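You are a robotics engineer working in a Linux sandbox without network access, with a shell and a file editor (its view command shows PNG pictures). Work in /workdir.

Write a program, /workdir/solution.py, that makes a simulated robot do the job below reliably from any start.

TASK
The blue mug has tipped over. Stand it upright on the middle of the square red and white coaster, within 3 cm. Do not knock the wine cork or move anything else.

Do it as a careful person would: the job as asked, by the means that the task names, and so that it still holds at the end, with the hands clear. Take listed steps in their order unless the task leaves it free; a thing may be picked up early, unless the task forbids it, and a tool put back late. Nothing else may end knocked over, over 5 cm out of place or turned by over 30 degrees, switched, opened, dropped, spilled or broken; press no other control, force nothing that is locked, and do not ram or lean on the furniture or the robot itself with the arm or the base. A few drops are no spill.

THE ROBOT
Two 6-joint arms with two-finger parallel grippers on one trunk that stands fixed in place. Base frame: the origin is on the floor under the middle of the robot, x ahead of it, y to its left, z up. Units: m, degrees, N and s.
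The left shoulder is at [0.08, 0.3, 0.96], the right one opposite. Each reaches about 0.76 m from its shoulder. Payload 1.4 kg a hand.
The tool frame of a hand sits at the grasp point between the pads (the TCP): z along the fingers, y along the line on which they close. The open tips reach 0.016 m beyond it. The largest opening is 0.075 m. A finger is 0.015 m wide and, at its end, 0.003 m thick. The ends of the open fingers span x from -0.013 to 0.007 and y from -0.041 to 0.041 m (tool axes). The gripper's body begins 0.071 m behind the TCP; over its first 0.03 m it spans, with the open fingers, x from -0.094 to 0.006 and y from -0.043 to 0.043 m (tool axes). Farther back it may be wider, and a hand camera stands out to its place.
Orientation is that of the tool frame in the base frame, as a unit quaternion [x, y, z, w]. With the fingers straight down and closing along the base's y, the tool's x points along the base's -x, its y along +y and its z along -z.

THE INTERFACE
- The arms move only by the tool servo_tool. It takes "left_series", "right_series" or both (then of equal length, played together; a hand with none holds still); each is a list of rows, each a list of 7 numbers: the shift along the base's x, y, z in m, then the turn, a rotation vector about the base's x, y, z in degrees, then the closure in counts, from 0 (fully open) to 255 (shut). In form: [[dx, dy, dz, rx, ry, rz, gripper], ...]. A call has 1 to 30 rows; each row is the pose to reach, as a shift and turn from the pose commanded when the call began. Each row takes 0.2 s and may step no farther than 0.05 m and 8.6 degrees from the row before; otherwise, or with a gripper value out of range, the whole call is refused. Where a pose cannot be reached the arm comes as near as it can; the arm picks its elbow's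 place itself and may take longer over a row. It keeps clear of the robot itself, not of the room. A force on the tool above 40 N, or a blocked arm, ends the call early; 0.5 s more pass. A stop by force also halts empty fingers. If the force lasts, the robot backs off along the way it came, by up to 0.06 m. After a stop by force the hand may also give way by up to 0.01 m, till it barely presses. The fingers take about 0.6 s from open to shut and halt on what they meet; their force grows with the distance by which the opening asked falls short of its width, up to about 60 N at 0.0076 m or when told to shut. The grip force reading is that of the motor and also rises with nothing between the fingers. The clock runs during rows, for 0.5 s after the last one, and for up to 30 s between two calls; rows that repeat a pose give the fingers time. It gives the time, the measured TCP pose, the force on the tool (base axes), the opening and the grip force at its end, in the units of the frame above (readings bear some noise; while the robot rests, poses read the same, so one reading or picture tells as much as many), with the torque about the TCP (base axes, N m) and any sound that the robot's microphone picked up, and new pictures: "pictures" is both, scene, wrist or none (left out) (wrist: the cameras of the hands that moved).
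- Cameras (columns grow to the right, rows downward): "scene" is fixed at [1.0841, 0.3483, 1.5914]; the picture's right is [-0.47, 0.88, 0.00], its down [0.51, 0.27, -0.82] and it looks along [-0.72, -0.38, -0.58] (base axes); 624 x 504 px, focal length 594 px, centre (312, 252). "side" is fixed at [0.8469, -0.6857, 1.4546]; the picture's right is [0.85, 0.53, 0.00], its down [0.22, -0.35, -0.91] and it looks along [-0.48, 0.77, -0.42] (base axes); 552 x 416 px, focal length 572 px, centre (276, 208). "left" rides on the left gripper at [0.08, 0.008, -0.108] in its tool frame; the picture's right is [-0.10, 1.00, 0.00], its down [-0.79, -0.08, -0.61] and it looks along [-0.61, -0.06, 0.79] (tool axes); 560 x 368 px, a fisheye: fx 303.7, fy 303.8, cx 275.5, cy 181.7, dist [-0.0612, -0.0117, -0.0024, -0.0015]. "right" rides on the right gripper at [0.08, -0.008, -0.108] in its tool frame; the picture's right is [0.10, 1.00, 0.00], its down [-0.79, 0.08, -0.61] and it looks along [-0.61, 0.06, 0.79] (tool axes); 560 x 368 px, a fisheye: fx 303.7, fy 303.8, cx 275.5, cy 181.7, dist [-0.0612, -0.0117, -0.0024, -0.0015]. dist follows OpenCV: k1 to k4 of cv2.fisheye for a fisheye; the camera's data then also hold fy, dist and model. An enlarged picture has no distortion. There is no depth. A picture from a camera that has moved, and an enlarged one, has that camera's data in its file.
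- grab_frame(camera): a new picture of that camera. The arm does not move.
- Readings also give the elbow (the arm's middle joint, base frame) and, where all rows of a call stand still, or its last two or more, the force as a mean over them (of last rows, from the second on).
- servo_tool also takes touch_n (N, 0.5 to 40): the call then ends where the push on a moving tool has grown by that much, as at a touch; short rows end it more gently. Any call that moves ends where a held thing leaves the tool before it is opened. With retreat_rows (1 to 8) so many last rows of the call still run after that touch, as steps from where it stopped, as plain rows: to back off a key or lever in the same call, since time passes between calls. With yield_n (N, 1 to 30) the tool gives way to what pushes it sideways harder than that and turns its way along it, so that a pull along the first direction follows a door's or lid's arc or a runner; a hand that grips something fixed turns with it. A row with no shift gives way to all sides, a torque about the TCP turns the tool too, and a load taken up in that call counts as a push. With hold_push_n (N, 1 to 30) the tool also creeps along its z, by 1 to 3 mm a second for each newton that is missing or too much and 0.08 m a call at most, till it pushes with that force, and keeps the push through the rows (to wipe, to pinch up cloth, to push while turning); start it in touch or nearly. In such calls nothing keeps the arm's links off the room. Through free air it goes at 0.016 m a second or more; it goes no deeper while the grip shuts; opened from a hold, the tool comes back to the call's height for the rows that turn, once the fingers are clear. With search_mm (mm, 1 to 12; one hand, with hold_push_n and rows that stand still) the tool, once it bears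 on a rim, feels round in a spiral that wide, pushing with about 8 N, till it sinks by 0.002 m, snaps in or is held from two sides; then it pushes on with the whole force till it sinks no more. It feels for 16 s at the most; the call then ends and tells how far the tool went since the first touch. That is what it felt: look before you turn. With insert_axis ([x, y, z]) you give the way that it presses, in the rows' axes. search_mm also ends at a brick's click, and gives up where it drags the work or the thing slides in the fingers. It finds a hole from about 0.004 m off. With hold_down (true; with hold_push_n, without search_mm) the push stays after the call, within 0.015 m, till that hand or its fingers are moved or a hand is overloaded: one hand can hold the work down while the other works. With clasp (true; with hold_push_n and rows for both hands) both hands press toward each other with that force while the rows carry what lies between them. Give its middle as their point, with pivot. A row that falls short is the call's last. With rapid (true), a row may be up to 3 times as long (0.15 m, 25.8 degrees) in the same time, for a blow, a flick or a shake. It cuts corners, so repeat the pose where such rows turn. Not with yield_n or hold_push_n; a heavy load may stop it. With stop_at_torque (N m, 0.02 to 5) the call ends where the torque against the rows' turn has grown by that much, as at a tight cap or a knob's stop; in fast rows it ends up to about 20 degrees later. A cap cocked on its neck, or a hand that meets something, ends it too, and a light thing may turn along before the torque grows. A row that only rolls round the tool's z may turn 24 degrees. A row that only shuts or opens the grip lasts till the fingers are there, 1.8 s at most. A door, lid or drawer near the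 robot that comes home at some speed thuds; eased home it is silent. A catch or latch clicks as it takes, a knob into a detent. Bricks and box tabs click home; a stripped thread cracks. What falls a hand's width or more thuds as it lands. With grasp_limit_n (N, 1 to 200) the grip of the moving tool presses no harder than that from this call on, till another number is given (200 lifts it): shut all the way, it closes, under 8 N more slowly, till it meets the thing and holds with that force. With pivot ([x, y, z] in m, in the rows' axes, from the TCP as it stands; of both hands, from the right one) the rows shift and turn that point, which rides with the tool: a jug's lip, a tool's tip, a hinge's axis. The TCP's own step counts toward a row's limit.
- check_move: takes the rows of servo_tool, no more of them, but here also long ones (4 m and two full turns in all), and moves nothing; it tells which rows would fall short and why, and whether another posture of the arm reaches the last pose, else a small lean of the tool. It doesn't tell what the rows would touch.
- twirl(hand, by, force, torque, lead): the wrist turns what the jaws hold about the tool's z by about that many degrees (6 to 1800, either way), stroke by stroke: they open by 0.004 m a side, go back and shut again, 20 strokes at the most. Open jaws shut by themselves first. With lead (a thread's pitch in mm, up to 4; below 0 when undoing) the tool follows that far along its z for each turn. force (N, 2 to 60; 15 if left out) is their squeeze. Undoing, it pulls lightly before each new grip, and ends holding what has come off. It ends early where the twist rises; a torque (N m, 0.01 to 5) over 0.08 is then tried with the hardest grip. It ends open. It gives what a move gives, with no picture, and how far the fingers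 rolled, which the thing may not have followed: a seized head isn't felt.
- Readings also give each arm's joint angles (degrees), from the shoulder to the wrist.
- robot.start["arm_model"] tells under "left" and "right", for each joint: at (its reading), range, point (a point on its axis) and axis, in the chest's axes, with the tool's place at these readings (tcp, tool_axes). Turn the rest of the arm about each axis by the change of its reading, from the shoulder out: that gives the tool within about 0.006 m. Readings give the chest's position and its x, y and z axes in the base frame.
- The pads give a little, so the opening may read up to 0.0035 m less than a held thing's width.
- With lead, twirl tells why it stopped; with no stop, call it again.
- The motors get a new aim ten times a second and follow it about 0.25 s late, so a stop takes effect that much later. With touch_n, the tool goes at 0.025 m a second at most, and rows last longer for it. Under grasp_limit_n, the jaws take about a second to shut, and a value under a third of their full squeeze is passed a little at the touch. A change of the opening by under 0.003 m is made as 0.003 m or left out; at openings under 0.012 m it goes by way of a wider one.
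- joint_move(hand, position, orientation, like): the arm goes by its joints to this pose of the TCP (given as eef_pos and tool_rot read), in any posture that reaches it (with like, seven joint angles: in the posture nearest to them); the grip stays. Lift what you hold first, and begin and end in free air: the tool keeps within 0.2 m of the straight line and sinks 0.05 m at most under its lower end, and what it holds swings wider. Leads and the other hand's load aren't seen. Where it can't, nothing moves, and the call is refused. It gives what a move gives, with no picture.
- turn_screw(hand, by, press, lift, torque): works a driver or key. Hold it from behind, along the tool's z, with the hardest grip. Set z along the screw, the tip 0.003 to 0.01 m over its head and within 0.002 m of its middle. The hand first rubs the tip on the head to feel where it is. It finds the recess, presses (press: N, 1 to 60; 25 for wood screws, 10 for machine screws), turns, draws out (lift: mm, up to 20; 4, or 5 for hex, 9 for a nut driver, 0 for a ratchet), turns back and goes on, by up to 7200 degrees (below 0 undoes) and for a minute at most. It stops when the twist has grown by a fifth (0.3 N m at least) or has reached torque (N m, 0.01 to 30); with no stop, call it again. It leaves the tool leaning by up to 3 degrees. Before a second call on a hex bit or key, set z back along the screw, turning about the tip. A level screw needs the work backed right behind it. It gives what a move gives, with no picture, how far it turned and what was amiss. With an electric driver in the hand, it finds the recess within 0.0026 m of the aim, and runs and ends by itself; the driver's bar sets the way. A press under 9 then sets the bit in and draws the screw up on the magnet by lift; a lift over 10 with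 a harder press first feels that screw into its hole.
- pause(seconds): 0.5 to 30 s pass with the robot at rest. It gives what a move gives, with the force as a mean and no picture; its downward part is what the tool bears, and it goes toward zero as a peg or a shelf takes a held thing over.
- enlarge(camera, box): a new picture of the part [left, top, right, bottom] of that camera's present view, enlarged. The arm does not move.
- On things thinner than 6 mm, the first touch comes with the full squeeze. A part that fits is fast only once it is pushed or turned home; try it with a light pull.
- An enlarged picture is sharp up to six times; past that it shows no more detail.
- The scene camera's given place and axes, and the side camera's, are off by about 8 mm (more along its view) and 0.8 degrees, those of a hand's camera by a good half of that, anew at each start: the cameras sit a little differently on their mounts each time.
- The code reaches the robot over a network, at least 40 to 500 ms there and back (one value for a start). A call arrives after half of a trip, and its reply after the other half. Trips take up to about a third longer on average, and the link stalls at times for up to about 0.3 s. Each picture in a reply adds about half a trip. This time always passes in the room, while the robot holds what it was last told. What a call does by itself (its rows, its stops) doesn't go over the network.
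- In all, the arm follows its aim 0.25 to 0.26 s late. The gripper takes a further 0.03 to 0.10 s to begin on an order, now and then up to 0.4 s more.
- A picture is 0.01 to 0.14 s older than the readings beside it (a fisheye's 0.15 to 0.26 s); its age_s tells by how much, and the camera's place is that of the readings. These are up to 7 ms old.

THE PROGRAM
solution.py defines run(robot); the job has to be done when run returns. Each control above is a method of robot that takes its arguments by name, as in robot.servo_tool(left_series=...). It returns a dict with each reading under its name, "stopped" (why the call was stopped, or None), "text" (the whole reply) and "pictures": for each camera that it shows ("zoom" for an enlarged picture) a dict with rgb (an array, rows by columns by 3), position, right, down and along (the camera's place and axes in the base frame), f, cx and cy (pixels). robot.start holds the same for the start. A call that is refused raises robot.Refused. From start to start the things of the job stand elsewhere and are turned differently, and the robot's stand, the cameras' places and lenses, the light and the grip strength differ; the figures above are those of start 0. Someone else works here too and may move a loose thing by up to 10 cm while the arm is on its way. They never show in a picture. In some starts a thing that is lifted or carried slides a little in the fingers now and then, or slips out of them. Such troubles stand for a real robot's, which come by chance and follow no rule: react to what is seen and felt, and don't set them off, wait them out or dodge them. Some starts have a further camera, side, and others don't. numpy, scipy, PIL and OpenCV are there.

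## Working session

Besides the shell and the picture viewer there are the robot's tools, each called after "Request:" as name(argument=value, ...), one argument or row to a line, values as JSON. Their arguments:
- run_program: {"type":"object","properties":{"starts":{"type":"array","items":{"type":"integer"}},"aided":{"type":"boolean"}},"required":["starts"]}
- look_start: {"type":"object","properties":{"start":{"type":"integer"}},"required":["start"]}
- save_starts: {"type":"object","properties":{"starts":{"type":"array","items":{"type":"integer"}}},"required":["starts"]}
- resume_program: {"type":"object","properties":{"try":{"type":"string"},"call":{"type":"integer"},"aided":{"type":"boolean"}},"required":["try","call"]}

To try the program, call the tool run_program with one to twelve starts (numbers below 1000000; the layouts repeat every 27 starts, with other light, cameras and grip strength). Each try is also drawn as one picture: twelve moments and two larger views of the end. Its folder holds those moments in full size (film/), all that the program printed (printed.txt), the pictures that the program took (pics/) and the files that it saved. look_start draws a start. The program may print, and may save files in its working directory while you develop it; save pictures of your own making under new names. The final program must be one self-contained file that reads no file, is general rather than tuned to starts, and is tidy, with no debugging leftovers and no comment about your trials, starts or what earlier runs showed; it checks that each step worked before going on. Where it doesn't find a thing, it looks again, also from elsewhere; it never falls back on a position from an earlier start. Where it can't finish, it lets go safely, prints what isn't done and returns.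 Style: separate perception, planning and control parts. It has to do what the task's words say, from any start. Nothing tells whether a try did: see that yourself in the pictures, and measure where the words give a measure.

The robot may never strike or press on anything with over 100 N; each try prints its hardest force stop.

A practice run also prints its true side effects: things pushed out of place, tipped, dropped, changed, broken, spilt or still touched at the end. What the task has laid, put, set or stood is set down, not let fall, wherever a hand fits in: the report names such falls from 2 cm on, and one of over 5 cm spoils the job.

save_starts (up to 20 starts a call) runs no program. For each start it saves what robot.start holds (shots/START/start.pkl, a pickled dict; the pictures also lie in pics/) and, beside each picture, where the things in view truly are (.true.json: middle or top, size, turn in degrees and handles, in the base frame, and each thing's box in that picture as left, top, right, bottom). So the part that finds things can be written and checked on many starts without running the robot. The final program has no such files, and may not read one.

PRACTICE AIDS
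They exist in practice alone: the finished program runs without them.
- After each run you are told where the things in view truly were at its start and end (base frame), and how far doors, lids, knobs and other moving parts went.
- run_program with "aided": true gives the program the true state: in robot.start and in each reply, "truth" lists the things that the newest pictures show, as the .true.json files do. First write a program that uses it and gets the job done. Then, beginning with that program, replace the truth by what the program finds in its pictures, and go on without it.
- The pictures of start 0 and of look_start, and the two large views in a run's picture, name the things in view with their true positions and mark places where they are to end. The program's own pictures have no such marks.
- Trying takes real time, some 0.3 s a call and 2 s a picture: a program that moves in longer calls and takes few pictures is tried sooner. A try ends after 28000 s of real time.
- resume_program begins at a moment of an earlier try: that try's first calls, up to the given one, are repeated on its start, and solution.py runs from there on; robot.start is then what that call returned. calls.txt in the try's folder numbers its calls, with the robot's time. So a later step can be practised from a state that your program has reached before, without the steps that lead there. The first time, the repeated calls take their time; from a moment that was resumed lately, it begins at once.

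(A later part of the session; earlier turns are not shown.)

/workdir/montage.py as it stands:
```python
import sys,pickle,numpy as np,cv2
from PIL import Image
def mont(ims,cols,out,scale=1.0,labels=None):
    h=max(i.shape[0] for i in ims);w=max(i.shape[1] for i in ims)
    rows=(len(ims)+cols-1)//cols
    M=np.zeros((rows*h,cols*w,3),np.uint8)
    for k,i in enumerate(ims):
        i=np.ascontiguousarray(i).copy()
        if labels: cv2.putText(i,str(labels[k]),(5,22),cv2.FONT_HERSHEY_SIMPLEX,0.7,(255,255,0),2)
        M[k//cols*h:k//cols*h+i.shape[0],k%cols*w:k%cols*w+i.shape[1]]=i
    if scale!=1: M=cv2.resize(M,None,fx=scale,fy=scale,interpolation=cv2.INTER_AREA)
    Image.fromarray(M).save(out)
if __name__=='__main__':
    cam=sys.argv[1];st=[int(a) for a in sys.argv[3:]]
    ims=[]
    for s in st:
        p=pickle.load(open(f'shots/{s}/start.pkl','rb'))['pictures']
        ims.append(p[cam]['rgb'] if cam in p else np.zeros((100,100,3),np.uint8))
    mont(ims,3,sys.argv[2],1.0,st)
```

View /workdir/v/a.png

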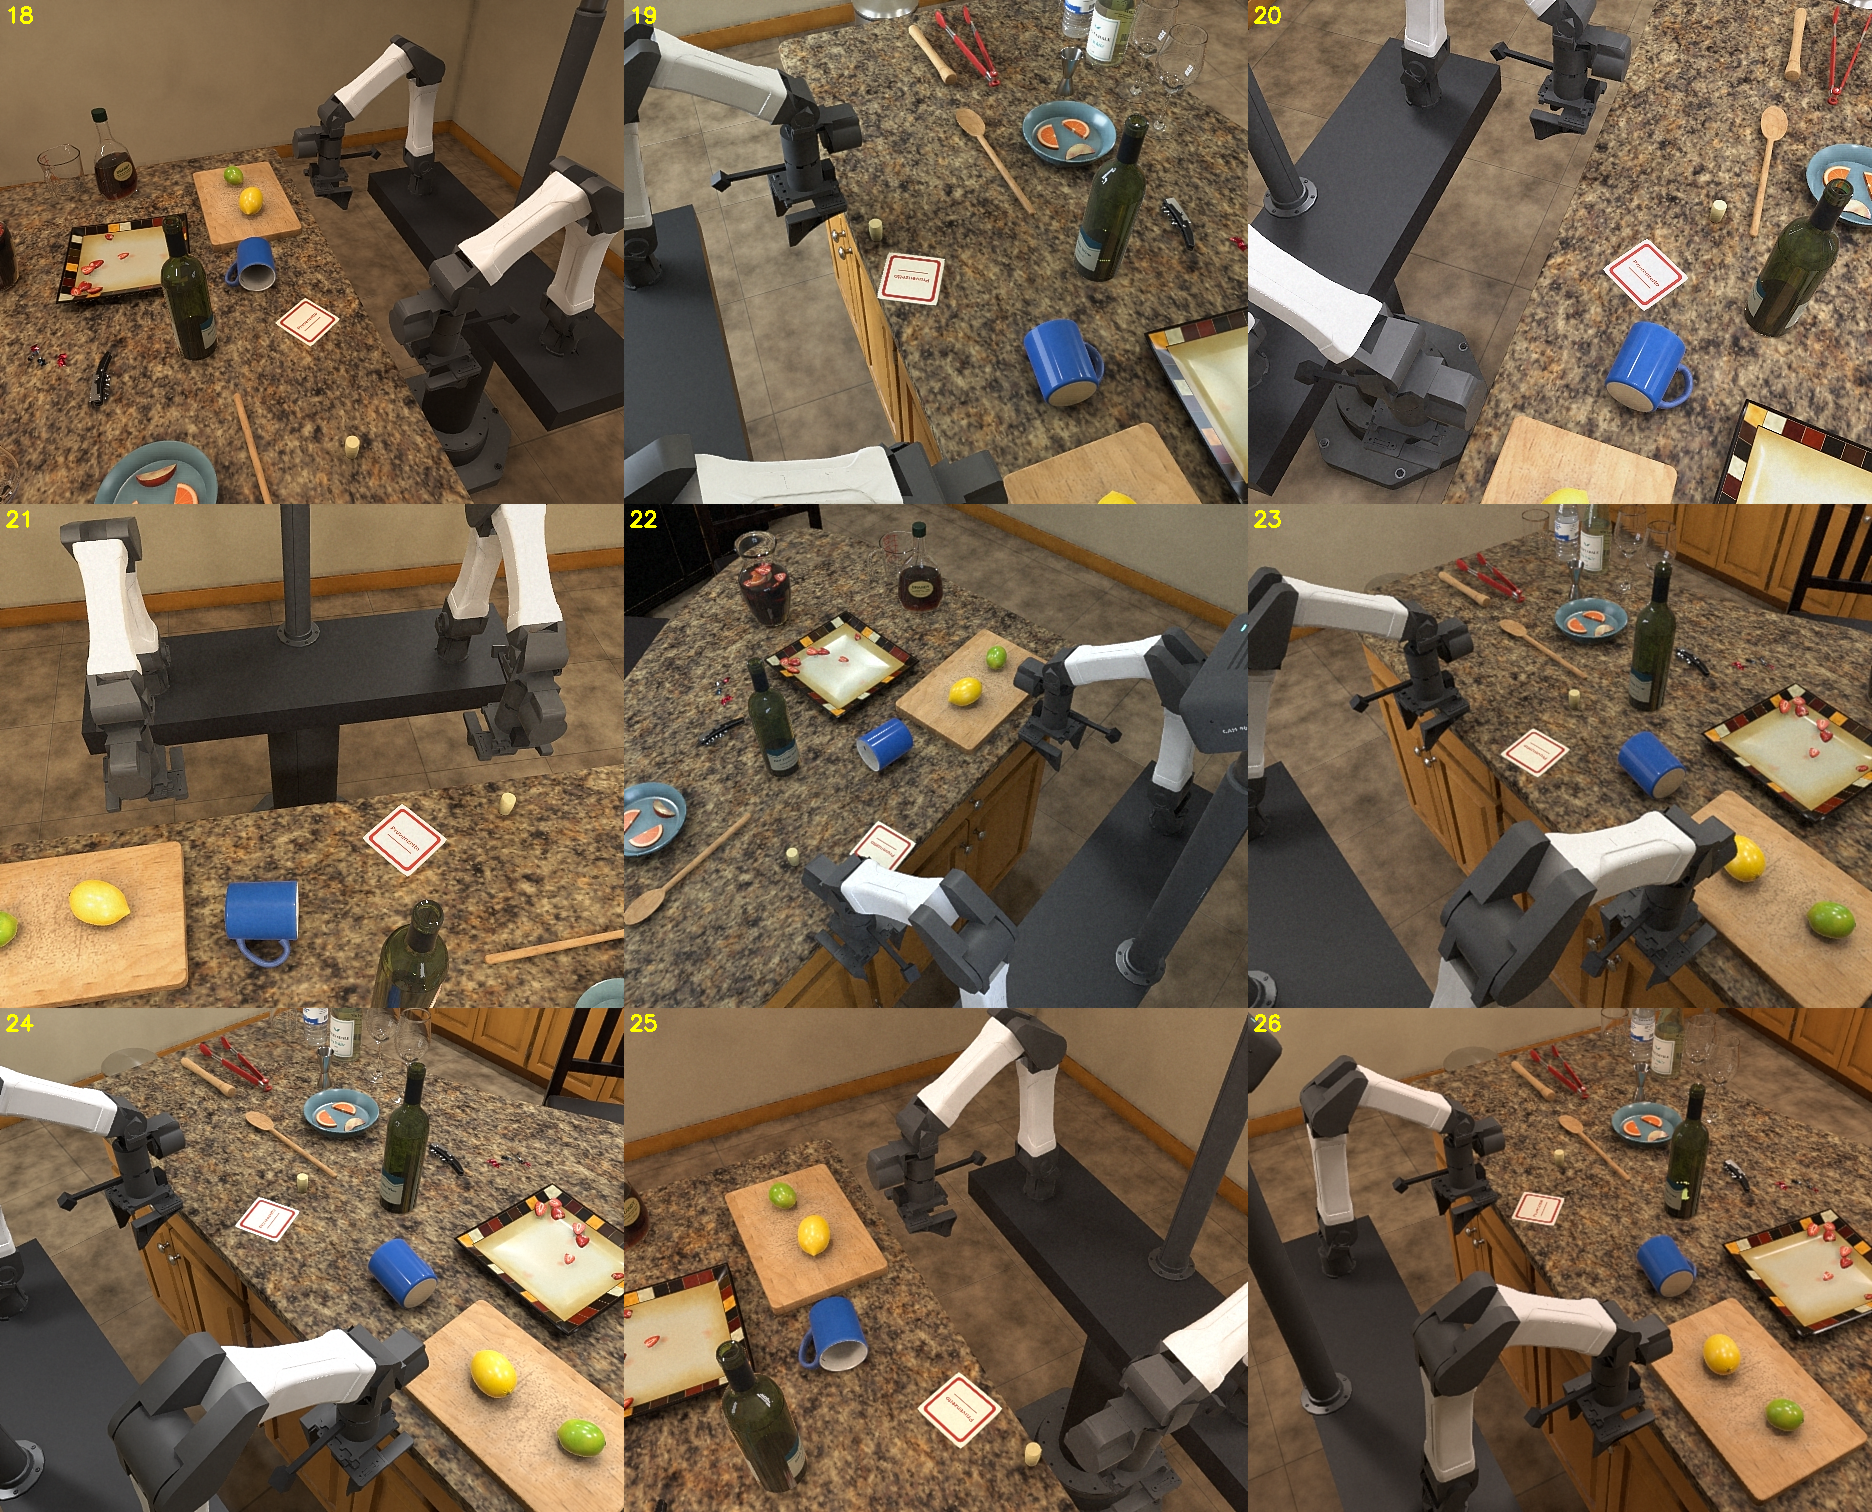

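View /workdir/v/b.png

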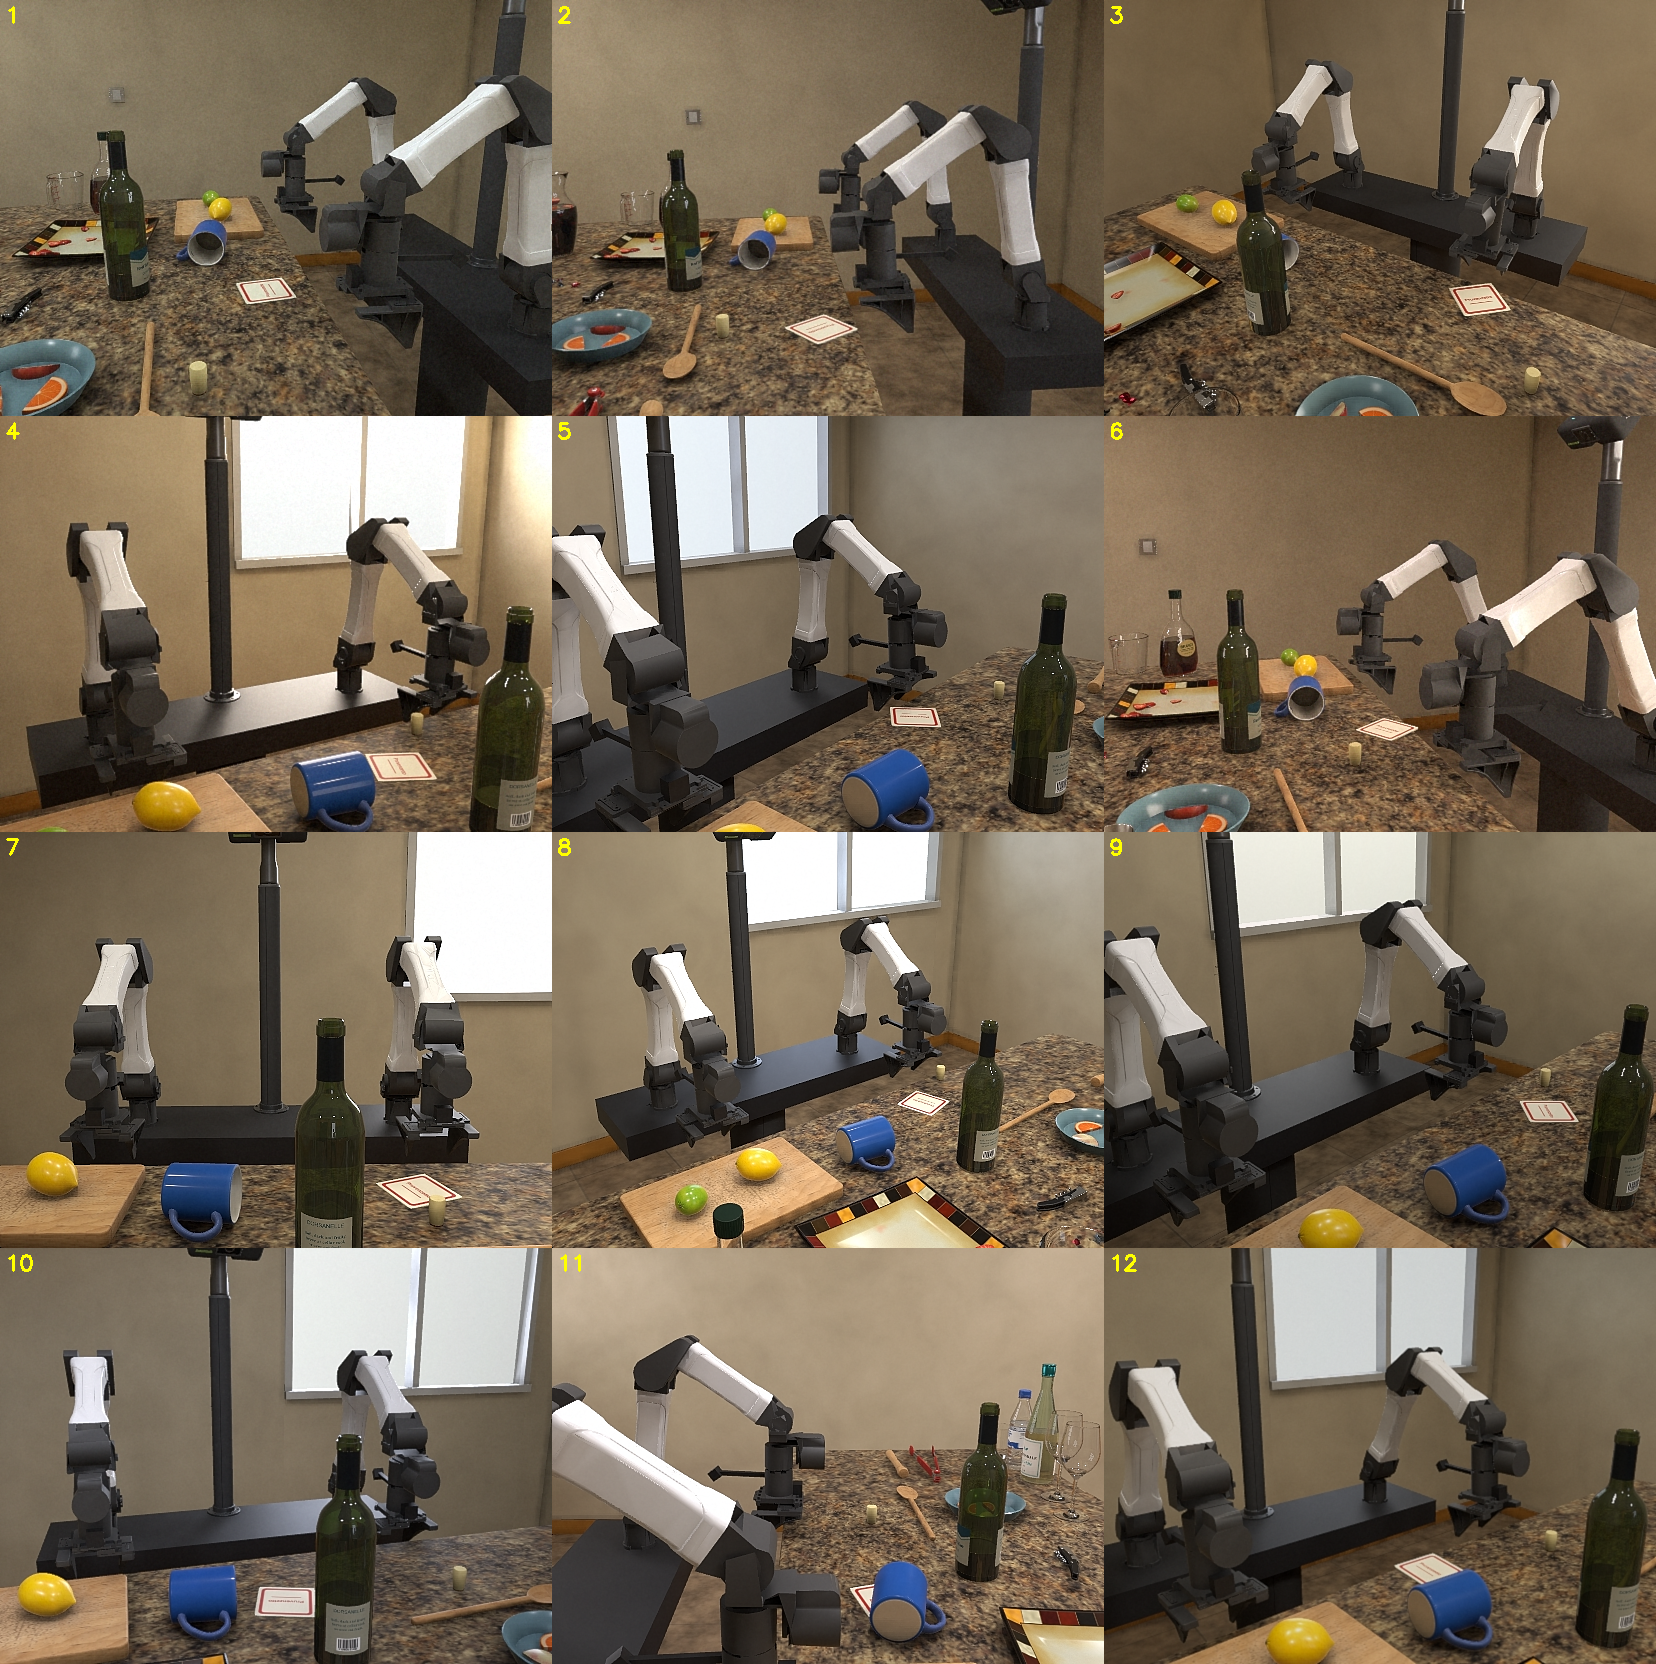

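```bash
cd /workdir; cat > kin0.py <<'E'
import pickle,numpy as np
from scipy.spatial.transform import Rotation as Rot
np.set_printoptions(precision=4,suppress=True,linewidth=160)
for s in (0,6,13):
  st=pickle.load(open(f'shots/{s}/start.pkl','rb'))
  for h in ('left','right'):
    m=st['arm_model'][h]
    at=np.array(m['at']);P=np.array(m['point']);A=np.array(m['axis'])
    q=np.array([0,0,0,90,0,90,0.])
    R=np.eye(3);t=np.zeros(3);out=[]
    for i in range(7):
        out.append((R@P[i]+t,R@A[i]))
        if i==2: continue
        Ri=Rot.from_rotvec(A[i]/np.linalg.norm(A[i])*np.radians(q[i]-at[i])).as_matrix()
        t=R@(P[i]-Ri@P[i])+t;R=R@Ri
    print(s,h)
    for o in out: print('  ',o[0],o[1])
    print('  tcp',R@np.array(m['tcp'])+t);print(R@np.array(m['tool_axes']).T)
E
python3 kin0.py
cat > solution.py <<'E'
import os, sys, numpy as np
def run(robot):
    print(os.getcwd(), sys.version, [a for a in dir(robot) if not a.startswith('_')])
    print(os.path.exists('/workdir/montage.py'))
    g=0
    rows=[[0,0,0.02*(i+1),0,0,0,g] for i in range(6)]
    r=robot.servo_tool(left_series=rows,right_series=rows,pictures='both')
    print(r['text']); print({k:v for k,v in r.items() if k not in('pictures','text')})
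    def box(cam,p,half):
        c=r['pictures'][cam]; d=np.array(p)-c['position']; z=d@c['along']
        u=c['cx']+c['f']*(d@c['right'])/z; v=c['cy']+c['f']*(d@c['down'])/z; h=c['f']*half/z
        H,W=c['rgb'].shape[:2]
        return [int(max(0,u-h)),int(max(0,v-h)),int(min(W,u+h)),int(min(H,v+h))]
    print(list(r['pictures']))
    for cam in r['pictures']:
        if cam not in('scene','side'): continue
        for p,half in ((np.array(r['left_eef_pos'])+[0.02,0,0.1],0.17),(np.array(r['right_eef_pos'])+[0.02,0,0.1],0.17),([0.61,-0.07,0.94],0.09)):
            try:
                z=robot.enlarge(camera=cam,box=box(cam,p,half))
                print(z['text'],{k:(v if k!='rgb' else v.shape) for k,v in z['pictures']['zoom'].items()})
            except robot.Refused as e: print('refused',e)
    z=robot.enlarge(camera='left',box=[100,80,480,360])
    print(z['text'],{k:(v if k!='rgb' else v.shape) for k,v in z['pictures']['zoom'].items()})
    z=robot.check_move(left_series=[[0.1,0,0,0,0,0,0],[0.5,0,0,0,0,0,0]])
    print(z)
E
```

```text
0 left
   [ 0.06    0.3    -0.0409] [ 0.  0. -1.]
   [0.08 0.3  0.  ] [0. 1. 0.]
   [0.08 0.3  0.  ] [0. 0. 0.]
   [0.0799 0.3    0.264 ] [ 0.  1. -0.]
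   [0.3249 0.3    0.3241] [0. 1. 0.]
   [0.399  0.3    0.3636] [-0.0001 -0.      1.    ]
   [0.4343 0.3    0.3241] [-1.     -0.     -0.0001]
  tcp [0.5653 0.3    0.2801]
[[ 0.0001 -0.      1.    ]
 [ 0.      1.      0.    ]
 [-1.      0.      0.0001]]
0 right
   [ 0.06   -0.3    -0.0409] [0. 0. 1.]
   [ 0.08   -0.2999  0.    ] [0. 1. 0.]
   [ 0.08   -0.2999  0.    ] [0. 0. 0.]
   [ 0.0799 -0.3     0.264 ] [0. 1. 0.]
   [ 0.3249 -0.3     0.324 ] [ 0.  1. -0.]
   [ 0.3989 -0.3     0.3635] [ 0. -0. -1.]
   [ 0.4343 -0.3     0.324 ] [ 1. -0.  0.]
  tcp [ 0.5652 -0.3     0.28  ]
[[ 0.     -0.      1.    ]
 [ 0.0001  1.     -0.    ]
 [-1.      0.      0.    ]]
6 left
   [ 0.06    0.3    -0.0409] [ 0.  0. -1.]
   [0.08 0.3  0.  ] [-0.  1.  0.]
   [0.08 0.3  0.  ] [0. 0. 0.]
   [0.08  0.3   0.264] [-0.  1. -0.]
   [0.325 0.3   0.324] [-0.  1. -0.]
   [0.399  0.3001 0.3635] [-0. -0.  1.]
   [0.4343 0.3    0.324 ] [-1. -0.  0.]
  tcp [0.5653 0.3    0.2801]
[[ 0.0001 -0.      1.    ]
 [-0.      1.      0.    ]
 [-1.     -0.     -0.    ]]
6 right
   [ 0.06   -0.3    -0.0409] [0. 0. 1.]
   [ 0.08 -0.3   0.  ] [-0.  1.  0.]
   [ 0.08 -0.3   0.  ] [0. 0. 0.]
   [ 0.08   -0.2999  0.264 ] [-0.  1.  0.]
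   [ 0.325  -0.2999  0.324 ] [-0.  1.  0.]
   [ 0.3991 -0.3     0.3635] [-0.0001  0.     -1.    ]
   [ 0.4344 -0.3     0.324 ] [ 1.     -0.     -0.0001]
  tcp [ 0.5654 -0.3     0.28  ]
[[-0.0001  0.      1.    ]
 [ 0.      1.     -0.    ]
 [-1.      0.     -0.0001]]
13 left
   [ 0.06    0.3    -0.0409] [ 0.  0. -1.]
   [0.08 0.3  0.  ] [0.0001 1.     0.    ]
   [0.08 0.3  0.  ] [0. 0. 0.]
   [0.08  0.3   0.264] [0.0001 1.     0.    ]
   [0.325  0.2999 0.324 ] [0.0001 1.     0.    ]
   [0.399  0.3    0.3635] [ 0. -0.  1.]
   [0.4343 0.2999 0.324 ] [-1.      0.      0.0001]
  tcp [0.5654 0.3    0.28  ]
[[-0.0001  0.      1.    ]
 [-0.      1.     -0.    ]
 [-1.      0.     -0.0001]]
13 right
   [ 0.06   -0.3    -0.0409] [0. 0. 1.]
   [ 0.08 -0.3   0.  ] [0.0001 1.     0.    ]
   [ 0.08 -0.3   0.  ] [0. 0. 0.]
   [ 0.0801 -0.3     0.264 ] [0.0001 1.     0.    ]
   [ 0.325 -0.3    0.324] [0.0001 1.     0.    ]
   [ 0.399  -0.3001  0.3635] [ 0.0001 -0.     -1.    ]
   [ 0.4343 -0.3     0.324 ] [ 1.     -0.      0.0001]
  tcp [ 0.5654 -0.3001  0.28  ]
[[ 0.0001  0.      1.    ]
 [ 0.0001  1.     -0.    ]
 [-1.      0.0001  0.0001]]
```

Request:
run_program(
  starts=[1],
  aided=true,
)

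```text
start 1: the program ran to its end; ended at 3 s after 6 calls; force stops 0; side effects: none; picture: runs/003_start1/film.png
truly, at the start (base frame, m): mug middle [0.618, -0.043, 0.931], turned -8.0 degrees; coaster middle [0.506, 0.151, 0.901], turned -84.0 degrees; wine cork middle [0.635, 0.429, 0.919], turned 68.0 degrees; lemon middle [0.562, -0.26, 0.95], turned -112.0 degrees; wooden board middle [0.57, -0.32, 0.911], turned -90.0 degrees; lime middle [0.577, -0.4, 0.945], turned -62.0 degrees; serving drawer middle [0.626, -0.135, 0.761], slid to 0.0 (shut 0.0, open 0.4); wooden spoon middle [0.702, 0.4, 0.908], turned 92.0 degrees; bar drawer middle [0.626, 0.55, 0.762], slid to 0.0 (shut 0.0, open 0.4)
truly, at the end (base frame, m): mug middle [0.618, -0.043, 0.931], turned -8.0 degrees; coaster middle [0.506, 0.151, 0.901], turned -84.0 degrees; wine cork middle [0.635, 0.429, 0.919], turned 68.0 degrees; lemon middle [0.562, -0.26, 0.95], turned -112.0 degrees; wooden board middle [0.57, -0.32, 0.911], turned -90.0 degrees; lime middle [0.577, -0.4, 0.945], turned -62.0 degrees; wooden spoon middle [0.702, 0.4, 0.908], turned 92.0 degrees; serving drawer middle [0.626, -0.135, 0.761], slid to 0.0 (shut 0.0, open 0.4)
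truly, parts that move: serving drawer slides from 0 (shut) to 400 (open) mm: 0 at the start, 0 to 0 on the way, 0 at the end; bar drawer slides from 0 (shut) to 400 (open) mm: 0 at the start, 0 to 0 on the way, 0 at the end
 of its own {'position': array([ 0.1192, -0.592 ,  1.6479]), 'right': array([ 0.8707, -0.4919,  0.    ]), 'down': array([-0.3464, -0.6132, -0.7099]), 'along': array([ 0.3492,  0.6181, -0.7043]), 'f': 967.8, 'cx': 254.9, 'cy': 47.1, 'age_s': 0.037, 'rgb': (504, 624, 3)}
5.20 times; it has an f, cx and cy of its own {'position': array([ 0.1192, -0.592 ,  1.6479]), 'right': array([ 0.8707, -0.4919,  0.    ]), 'down': array([-0.3464, -0.6132, -0.7099]), 'along': array([ 0.3492,  0.6181, -0.7043]), 'f': 2773.8, 'cx': -163.4, 'cy': 218.2, 'age_s': 0.034, 'rgb': (504, 624, 3)}
0.97 times; it has an f, cx and cy of its own {'position': array([0.2258, 0.3067, 1.1073]), 'right': array([ 0.1085,  0.994 , -0.0074]), 'down': array([ 0.7923, -0.082 ,  0.6046]), 'along': array([ 0.6004, -0.0715, -0.7964]), 'f': 293.1, 'cx': 244.3, 'cy': 207.6, 'age_s': 0.188, 'rgb': (560, 560, 3)}
{'stopped': None, 'text': 'left hand would fall short: row 2 (row 2: joint 4 at its end (1 is at the shoulder); short by 0.399 m and 0.0 degrees; no clear posture reaches the last pose from here)', 'left hand would fall short': 'row 2 (row 2: joint 4 at its end (1 is at the shoulder); short by 0.399 m and 0.0 degrees; no clear posture reaches the last pose from here)', 'truth': [{'name': 'mug', 'centre': [0.618, -0.043, 0.931], 'size': [0.116, 0.078, 0.095], 'yaw': -8.0, 'tilt': 89, 'foot_top_z': [0.869, 0.992], 'handles': [[0.667, -0.042, 0.907]]}, {'name': 'coaster', 'centre': [0.506, 0.151, 0.901], 'size': [0.094, 0.094, 0.002], 'yaw': -84.0, 'tilt': 0, 'foot_top_z': [0.9, 0.902]}, {'name':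 'wine cork', 'centre': [0.635, 0.429, 0.919], 'size': [0.022, 0.022, 0.038], 'yaw': 68.0, 'tilt': 0, 'foot_top_z': [0.9, 0.938]}, {'name': 'lemon', 'centre': [0.562, -0.26, 0.95], 'size': [0.084, 0.058, 0.057], 'yaw': -112.0, 'tilt': 0, 'foot_top_z': [0.922, 0.979]}, {'name': 'wooden board', 'centre': [0.57, -0.32, 0.911], 'size': [0.34, 0.22, 0.022], 'yaw': -90.0, 'tilt': 0, 'foot_top_z': [0.9, 0.922]}, {'name': 'lime', 'centre': [0.577, -0.4, 0.945], 'size': [0.059, 0.048, 0.046], 'yaw': -62.0, 'tilt': 0, 'foot_top_z': [0.922, 0.968]}, {'name': 'wooden spoon', 'centre': [0.702, 0.4, 0.908], 'size': [0.299, 0.048, 0.016], 'yaw': 92.0, 'tilt': 0, 'foot_top_z': [0.9, 0.916], 'handles': [[0.704, 0.341, 0.906]]}, {'name': 'serving drawer', 'centre': [0.626, -0.135, 0.761], 'handles': [[0.418, -0.135, 0.778]], 'moves': 'slides', 'axis': [-1.0, 0.0, 0.0], 'now': 0.0, 'shut_open': [0.0, 0.4]}], 'pictures': {}}
```

```bash
cd /workdir; ls -R runs | head -60; head -c 3500 runs/003_start1/printed.txt; cat runs/003_start1/calls.txt
```

```text
runs:
003_start1

runs/003_start1:
calls.txt
film
film.png
pics
printed.txt
solution.py

runs/003_start1/film:
00_0s.png
01_0s.png
02_0s.png
03_2s.png
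04_2s.png
05_2s.png
06_2s.png
07_2s.png
08_2s.png
09_3s.png
10_3s.png
11_3s.png

runs/003_start1/pics:
000_left.json
000_left.png
000_right.json
000_right.png
000_scene.json
000_scene.png
000_side.json
000_side.png
001_left.json
001_left.png
001_right.json
001_right.png
001_scene.json
001_scene.png
002_zoom.json
002_zoom.png
003_zoom.json
003_zoom.png
004_zoom.json
004_zoom.png
005_zoom.json
005_zoom.png
/workdir/runs/003_start1 3.13.15 (main, Aug  5 2026, 12:25:43) [GCC 15.3.0] ['Refused', 'start']
True
time: 1.8
left_eef_pos: [0.3039, 0.2973, 0.9992]
left_tool_rot: [0.005, 1.0, -0.003, -0.006]
left_contact_force: [-2.5, 0.3, -3.9]
left_moment: [-0.02, -0.06, -0.03]
left_opening: 0.075
left_gripper_force: 0.0
left_joint angles: [0.4, 4.1, 0.0, 96.0, 80.5, 89.7, -0.2]
left_elbow: [0.0991, 0.3, 1.2229]
right_eef_pos: [0.3062, -0.303, 0.9999]
right_tool_rot: [0.001, 1.0, 0.003, -0.005]
right_contact_force: [0.2, 0.5, -2.8]
right_moment: [0.01, -0.02, 0.01]
right_opening: 0.075
right_gripper_force: 0.0
right_joint angles: [-0.8, 4.6, 0.0, 95.4, 80.6, 89.7, -0.7]
right_elbow: [0.101, -0.3009, 1.2229]
left joints allow a turn about the tool's z of: [120.0, -120.0]
right joints allow a turn about the tool's z of: [120.0, -120.0]
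chest position: [-0.0, -0.0001, 0.9598]
chest axes: [[1.0, 0.0, 0.0], [0.0, 1.0, 0.0], [0.0, 0.0, 1.0]]
{'stopped': None, 'time': 1.8, 'left_eef_pos': [0.3039, 0.2973, 0.9992], 'left_tool_rot': [0.005, 1.0, -0.003, -0.006], 'left_contact_force': [-2.5, 0.3, -3.9], 'left_moment': [-0.02, -0.06, -0.03], 'left_opening': 0.075, 'left_gripper_force': 0.0, 'left_joint angles': [0.4, 4.1, 0.0, 96.0, 80.5, 89.7, -0.2], 'left_elbow': [0.0991, 0.3, 1.2229], 'right_eef_pos': [0.3062, -0.303, 0.9999], 'right_tool_rot': [0.001, 1.0, 0.003, -0.005], 'right_contact_force': [0.2, 0.5, -2.8], 'right_moment': [0.01, -0.02, 0.01], 'right_opening': 0.075, 'right_gripper_force': 0.0, 'right_joint angles': [-0.8, 4.6, 0.0, 95.4, 80.6, 89.7, -0.7], 'right_elbow': [0.101, -0.3009, 1.2229], "left joints allow a turn about the tool's z of": [120.0, -120.0], "right joints allow a turn about the tool's z of": [120.0, -120.0], 'chest position': [-0.0, -0.0001, 0.9598], 'chest axes': [[1.0, 0.0, 0.0], [0.0, 1.0, 0.0], [0.0, 0.0, 1.0]], 'truth': [{'name': 'mug', 'centre': [0.618, -0.043, 0.931], 'size': [0.116, 0.078, 0.095], 'yaw': -8.0, 'tilt': 89, 'foot_top_z': [0.869, 0.992], 'handles': [[0.667, -0.042, 0.907]]}, {'name': 'coaster', 'centre': [0.506, 0.151, 0.901], 'size': [0.094, 0.094, 0.002], 'yaw': -84.0, 'tilt': 0, 'foot_top_z': [0.9, 0.902]}, {'name': 'wine cork', 'centre': [0.635, 0.429, 0.919], 'size': [0.022, 0.022, 0.038], 'yaw': 68.0, 'tilt': 0, 'foot_top_z': [0.9, 0.938]}, {'name': 'lemon', 'centre': [0.562, -0.26, 0.95], 'size': [0.084, 0.058, 0.057], 'yaw': -112.0, 'tilt': 0, 'foot_top_z': [0.922, 0.979]}, {'name': 'wooden board', 'centre': [0.57, -0.32, 0.911], 'size': [0.34, 0.22, 0.022], 'yaw': -90.0, 'tilt': 0, 'foot_top_z': [0.9, 0.922]}, {'name': 'lime', 'centre': [0.577, -0.4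, 0.945], 'size': [0.059, 0.048, 0.046], 'yaw': -62.0, 'tilt': 0, 'foot_top_z': [0.922, 0.968]}, {'name': 'wooden spoon', 'centre': [0.702, 0.4, 0.908], 'size': [0.299, 0.048, 0.016], 'yaw': 92.0, 'tilt': 0, 'foot_top_z': [0.9, 0.916], 'handles': [[0.704, 0.341, 0.906]]}, {'name': 'serving drawer', 'centre': [0.626, -0.135, 0.761], 'handles': [[0.418, -0.135, 0.778]], 'moves': 'slides', 'axis': [-1.0, 0.0, 0.0], 'now': 0.0, 'shut_open': [0.0, 0.4]}]}
['scene', 'right', 'left']
2.80 times; it has an f, cx and cy of its own {'position': array([ 0.1192, -0.592 ,  1.6479]), 'right': array([ 0.8707, -0.4919,  0.    ]), 'down': array([-0.3464, -0.6132, -0.7099]), 'along': array([ 0.3492,  0.6181, -0.7043]), 'f': 1494.8, 'cx': 698.4, 'cy': 590.8, 'age_s': 0.03, 'rgb': (504, 624, 3)}
1.81 times; it has an f, cx and cy of its own {'position': array([ 0.1192, -0.1 1.8 s servo_tool
2 2.0 s enlarge
3 2.2 s enlarge
4 2.3 s enlarge
5 2.4 s enlarge
6 2.6 s check_move
```

```bash
cd /workdir; cat > kin.py <<'E'
import numpy as np
from scipy.spatial.transform import Rotation as Rot

def unit(v):
    v=np.asarray(v,float); return v/np.linalg.norm(v,axis=-1,keepdims=True)
def pose(R,p):
    T=np.eye(4);T[:3,:3]=R;T[:3,3]=p;return T
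def rot(axis,a):
    a=np.asarray(a,float);c,s=np.cos(a),np.sin(a);R=np.zeros(a.shape+(3,3));i,j=(axis+1)%3,(axis+2)%3
    R[...,axis,axis]=1;R[...,i,i]=c;R[...,j,j]=c;R[...,i,j]=-s;R[...,j,i]=s;return R
TOOL0=np.array([[0,0,1.],[0,1,0],[-1,0,0]])
class Kin:
    """q = yaw, shoulder, elbow, wrist pitch, wrist yaw, roll (rad, own convention)"""
    def __init__(s,hand):
        s.hand=hand; s.sg=1 if hand=='left' else -1
        s.base=np.array([0.06,0.3*s.sg,0.96]); s.off=0.02; s.l1=0.264; s.l2=np.hypot(.245,.06); s.a2=np.arctan2(.06,.245); s.l3=0.074
        s.w=np.array([-0.044,0,-0.1663])
        s.lo=np.radians([-148,-88,2-90,-88,-88,-118]); s.hi=np.radians([148,118,175-90,88,88,118])
    def from_reading(s,j):
        j=np.array(j);return np.radians([-s.sg*j[0],j[1],j[3]-90,j[4],s.sg*(j[5]-90),-s.sg*j[6]])
    def to_reading(s,q):
        d=np.degrees(q);return [-s.sg*d[0],d[1],0,d[2]+90,d[3],s.sg*d[4]+90,-s.sg*d[5]]
    def fk(s,q,pts=False):
        q=np.asarray(q,float);Rz=rot(2,q[...,0])
        R1=Rz@rot(1,q[...,1]);R2=R1@rot(1,q[...,2]);R3=R2@rot(1,q[...,3]);R4=R3@rot(2,q[...,4]);R=R4@rot(0,q[...,5])@TOOL0
        S=s.base+Rz@np.array([s.off,0,0]);E=S+R1@np.array([0,0,s.l1]);J=E+R2@np.array([.245,0,.06]);W=J+R3@np.array([s.l3,0,0]);p=W-R@s.w
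        T=np.zeros(q.shape[:-1]+(4,4));T[...,:3,:3]=R;T[...,:3,3]=p;T[...,3,3]=1
        return (T,S,E,J,W,R3,R4) if pts else T
    def ik(s,T):
        R=T[...,:3,:3];W=T[...,:3,3]+R@s.w-s.base
        az=np.arctan2(W[...,1],W[...,0]);r=np.hypot(W[...,0],W[...,1])-s.off
        L=rot(2,-az)@R;z=L[...,:,2]
        yaw=np.arcsin(np.clip(z[...,1],-1,1));pitch=np.arctan2(-z[...,2],z[...,0])
        x=r-s.l3*np.cos(pitch);h=W[...,2]+s.l3*np.sin(pitch);D=np.hypot(x,h)
        slack=s.l1+s.l2-D;Dc=np.clip(D,0.05,s.l1+s.l2)
        a=np.arccos(np.clip((s.l1**2+Dc**2-s.l2**2)/(2*s.l1*Dc),-1,1));b=np.arccos(np.clip((s.l1**2+s.l2**2-Dc**2)/(2*s.l1*s.l2),-1,1))
        q1=np.arctan2(x,h)-a;q2=np.pi/2-b+s.a2;q3=pitch-q1-q2
        M=np.swapaxes(rot(1,pitch)@rot(2,yaw),-1,-2)@L@TOOL0.T
        q=np.stack([az,q1,q2,q3,yaw,np.arctan2(M[...,2,1],M[...,1,1])],-1)
        return q,slack
    def margin(s,q):
        return np.degrees(np.minimum(q-s.lo,s.hi-q).min(-1))
def tool(r,hand):
    return pose(Rot.from_quat(r[hand+'_tool_rot']).as_matrix(),r[hand+'_eef_pos'])
if __name__=='__main__':
    import pickle
    np.set_printoptions(precision=4,suppress=True,linewidth=160)
    for s in (0,6):
        st=pickle.load(open(f'shots/{s}/start.pkl','rb'))
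        for h in('left','right'):
            k=Kin(h);q=k.from_reading(st[h+'_joint angles']);T=tool(st,h)
            print(np.abs(k.fk(q)-T).max(),np.degrees(k.ik(T)[0]-q))
    k=Kin('left');q=np.random.uniform(-1,1,(5,6));q[:,1]=abs(q[:,1]);print(k.ik(k.fk(q))[0]-q)
E
python3 kin.py
cat > xl.py <<'E'
"""experiment helpers"""
import numpy as np, pickle
from kin import *
np.set_printoptions(precision=4,suppress=True,linewidth=160)
class Arm:
    def __init__(s,robot,hand):
        s.robot=robot;s.hand=hand;s.k=Kin(hand);s.r=robot.start;s.g=0;s.cmd=tool(s.r,hand)
    @property
    def T(s): return tool(s.r,s.hand)
    @property
    def q(s): return s.k.from_reading(s.r[s.hand+'_joint angles'])
    def follow(s,Ts,g=None,pictures='none',step=0.03,deg=6,**kw):
        if g is not None: s.g=g
        P=[];A=s.cmd
        for B in Ts:
            rv=Rot.from_matrix(B[:3,:3]@A[:3,:3].T).as_rotvec();d=B[:3,3]-A[:3,3]
            n=max(1,int(np.ceil(max(np.linalg.norm(d)/step,np.degrees(np.linalg.norm(rv))/deg))))
            P+=[pose(Rot.from_rotvec(rv*i/n).as_matrix()@A[:3,:3],A[:3,3]+d*i/n) for i in range(1,n+1)];A=B
        while P:
            C,P=P[:20],P[20:]
            rows=[list(T[:3,3]-s.cmd[:3,3])+list(Rot.from_matrix(T[:3,:3]@s.cmd[:3,:3].T).as_rotvec(degrees=True))+[s.g] for T in C]
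            s.r=s.robot.servo_tool(**{s.hand+'_series':[[float(a) for a in r] for r in rows]},pictures='none' if P else pictures,**kw)
            if s.r['stopped']:
                print('STOPPED',s.r['stopped'],s.r['text']);s.cmd=s.T;return False
            s.cmd=C[-1]
        return True
    def joints(s,T,**kw):
        q0=s.k.ik(s.cmd)[0];q1,sl=s.k.ik(T)
        n=int(np.degrees(np.abs(q1-q0).max())/4)+1
        return s.follow(list(s.k.fk(np.linspace(q0,q1,n+1)[1:])),step=0.045,deg=8,**kw)
    def report(s,tag=''):
        T=s.T;r=s.r;h=s.hand
        print(tag,'t',r['time'],'p',T[:3,3],'err',(T[:3,3]-s.cmd[:3,3])*1000,'rot',Rot.from_matrix(T[:3,:3]@s.cmd[:3,:3].T).as_rotvec(degrees=True).round(1),'q',r[h+'_joint angles'],'F',r[h+'_contact_force'],'M',r[h+'_moment'],'open',r[h+'_opening'],r[h+'_gripper_force'])
def box(c,p,half):
    d=np.array(p)-c['position']; z=d@c['along']
    u=c['cx']+c['f']*(d@c['right'])/z; v=c['cy']+c['f']*(d@c['down'])/z; h=c['f']*half/z
    H,W=c['rgb'].shape[:2]
    return [int(max(0,u-h)),int(max(0,v-h)),int(min(W,u+h)),int(min(H,v+h))]
def frame(z,x):
    z=unit(z);x=np.array(x,float);x=unit(x-z*(x@z));return np.column_stack([x,np.cross(z,x),z])
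E
cat > solution.py <<'E'
import sys; sys.path.insert(0,'/workdir')
from xl import *
def run(robot):
    a=Arm(robot,'left');log=[]
    cam=robot.start['pictures']['side']
    T=a.T.copy();T[2,3]+=0.14;a.follow([T])
    p=np.array([0.42,0.33,1.12])
    v=unit(p-cam['position']);print(v)
    down=unit(np.array([0,0,-1.])-v*(v@[0,0,-1.]));side=np.cross(down,v)
    for name,R,g in (('x',frame(down,v),0),('xc',frame(down,v),255),('y',frame(down,side),0),('y2',frame(down,-side),0),('z',frame(-v,down),0),('zc',frame(-v,down),140)):
        T=pose(R,p+(np.array([0.15,0,0.05]) if name[0]=='z' else np.array([0,0,-0.06])))
        q,sl=a.k.ik(T);print(name,np.degrees(q),sl,a.k.margin(q))
        if a.k.margin(q)<0 or sl<0: continue
        a.joints(T,g=g);a.follow([T]*4,pictures='wrist');a.report(name)
        log.append((name+'_hand',a.r,a.r['pictures']['left']))
        for c,half in ((a.T@[-0.03,0,-0.04,1],0.085),(a.T@[-0.03,0,-0.1,1],0.2)):
            z=robot.enlarge(camera='side',box=box(cam,c[:3],half))
            log.append((name,a.r,z['pictures']['zoom']))
    pickle.dump(log,open('log.pkl','wb'))
E
python3 -c "
import pickle
for s in (7,10,4):print(pickle.load(open(f'shots/{s}/start.pkl','rb'))['pictures']['side']['position'])"
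```

```text
0.0009757109518346565 [-0.0102  0.0099 -0.0573  0.0344  0.0553 -0.0498]
0.0007812711011710256 [-0.0492 -0.0097 -0.0149  0.0233  0.0454 -0.0905]
0.0017454134294449647 [-0.0639  0.0417 -0.0872  0.0436  0.0584  0.0361]
0.0008000385310178802 [ 0.0246 -0.0161  0.0468 -0.0263 -0.0455  0.0214]
[[-0. -0.  0.  0.  0.  0.]
 [-0. -0.  0. -0.  0. -0.]
 [ 0. -0.  0.  0.  0.  0.]
 [ 0. -0.  0.  0.  0.  0.]
 [ 0. -0.  0.  0.  0. -0.]]
[1.3365 0.0113 1.2825]
[ 1.2661 -0.2303  1.3083]
[ 1.1199 -0.4852  1.3224]
```

Request:
run_program(
  starts=[7],
  aided=true,
)

```text
start 7: the program ran to its end; ended at 24 s after 15 calls; force stops 0; side effects: none; picture: runs/004_start7/film.png
truly, at the start (base frame, m): mug middle [0.618, -0.093, 0.931], turned -8.0 degrees; coaster middle [0.523, 0.229, 0.901], turned 22.0 degrees; wine cork middle [0.625, 0.228, 0.919], turned -37.0 degrees; lemon middle [0.562, -0.31, 0.95], turned -112.0 degrees; wooden board middle [0.57, -0.37, 0.911], turned -90.0 degrees; lime middle [0.577, -0.45, 0.945], turned -62.0 degrees; serving drawer middle [0.626, -0.185, 0.761], slid to 0.0 (shut 0.0, open 0.4); bar drawer middle [0.626, 0.5, 0.762], slid to 0.0 (shut 0.0, open 0.4); wooden spoon middle [0.702, 0.35, 0.908], turned 92.0 degrees
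truly, at the end (base frame, m): mug middle [0.618, -0.093, 0.931], turned -8.0 degrees; coaster middle [0.523, 0.229, 0.901], turned 22.0 degrees; wine cork middle [0.625, 0.228, 0.919], turned -37.0 degrees; lemon middle [0.562, -0.31, 0.95], turned -112.0 degrees; wooden board middle [0.57, -0.37, 0.911], turned -90.0 degrees; wooden spoon middle [0.702, 0.35, 0.908], turned 92.0 degrees; lime middle [0.577, -0.45, 0.945], turned -62.0 degrees; red wine bottle middle [0.754, 0.07, 1.049], turned -102.0 degrees; orange slice middle [0.814, 0.367, 0.909], turned 75.0 degrees; serving drawer middle [0.626, -0.185, 0.761], slid to 0.0 (shut 0.0, open 0.4); apple wedge middle [0.85, 0.31, 0.911], turned 0.0 degrees; garnish dish middle [0.85, 0.35, 0.916], turned -90.0 degrees; orange slice middle [0.884, 0.371, 0.91], turned -70.0 degrees; bar drawer middle [0.626, 0.5, 0.762], slid to 0.0 (shut 0.0, open 0.4); spirit measure middle [0.92, 0.49, 0.944], turned -90.0 degrees
truly, parts that move: serving drawer slides from 0 (shut) to 400 (open) mm: 0 at the start, 0 to 0 on the way, 0 at the end; bar drawer slides from 0 (shut) to 400 (open) mm: 0 at the start, 0 to 0 on the way, 0 at the end
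[-0.9316  0.3239 -0.1652]
x [  3.7784  26.156  -37.6089  92.6864  -3.693   22.6696] 0.029041860563240596 -4.686413276898076
xc [  3.7784  26.156  -37.6089  92.6864  -3.693   22.6696] 0.029041860563240596 -4.686413276898076
y [ -0.4549  10.472  -14.6045  85.1199  -3.0386 108.48  ] 0.0728496410120767 2.880076616903166
y t 10.0 p [0.4177 0.3315 1.0599] err [-2.3  1.5 -0.1] rot [0.3 0.3 0.6] q [0.4, 10.2, 0.0, 75.8, 85.2, 87.3, -107.9] F [-3.7, 0.5, -2.5] M [-0.01, -0.02, 0.02] open 0.075 0.0
y2 [ 13.0189  20.2916 -27.354   88.9961  -5.0484 -58.1629] 0.04624220158442749 -0.9961074474550909
z [ 13.9127   4.1987  21.4283 -36.9304 -32.5758  -6.1425] 0.17631190208002656 51.06957864561562
z t 19.8 p [0.5721 0.3295 1.1662] err [ 2.1 -0.5 -3.8] rot [ 0.2  0.8 -0. ] q [-13.8, 4.6, 0.0, 111.0, -35.9, 57.5, 5.6] F [4.5, 0.2, 0.4] M [0.03, 0.03, 0.03] open 0.075 0.1
zc [ 13.9127   4.1987  21.4283 -36.9304 -32.5758  -6.1425] 0.17631190208002656 51.06957864561562
zc t 22.9 p [0.5721 0.3293 1.1661] err [ 2.1 -0.7 -3.9] rot [ 0.2  0.8 -0. ] q [-13.7, 4.6, 0.0, 111.0, -35.9, 57.5, 5.6] F [2.2, 0.2, 1.1] M [-0.01, 0.06, 0.02] open 0.0334 0.2
```

```bash
cd /workdir; cat runs/004_start7/printed.txt | tail -3; cat > vlog.py <<'E'
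import sys,pickle
from xl import *
from montage import mont
log=pickle.load(open(sys.argv[1]+'/log.pkl','rb'))
sel=[l for l in log if len(sys.argv)<3 or any(a in l[0] for a in sys.argv[2:])]
mont([l[2]['rgb'] for l in sel],3,'v/a.png',1.0,[l[0] for l in sel])
E
python3 vlog.py runs/004_start7
```

```text
z t 19.8 p [0.5721 0.3295 1.1662] err [ 2.1 -0.5 -3.8] rot [ 0.2  0.8 -0. ] q [-13.8, 4.6, 0.0, 111.0, -35.9, 57.5, 5.6] F [4.5, 0.2, 0.4] M [0.03, 0.03, 0.03] open 0.075 0.1
zc [ 13.9127   4.1987  21.4283 -36.9304 -32.5758  -6.1425] 0.17631190208002656 51.06957864561562
zc t 22.9 p [0.5721 0.3293 1.1661] err [ 2.1 -0.7 -3.9] rot [ 0.2  0.8 -0. ] q [-13.7, 4.6, 0.0, 111.0, -35.9, 57.5, 5.6] F [2.2, 0.2, 1.1] M [-0.01, 0.06, 0.02] open 0.0334 0.2
```

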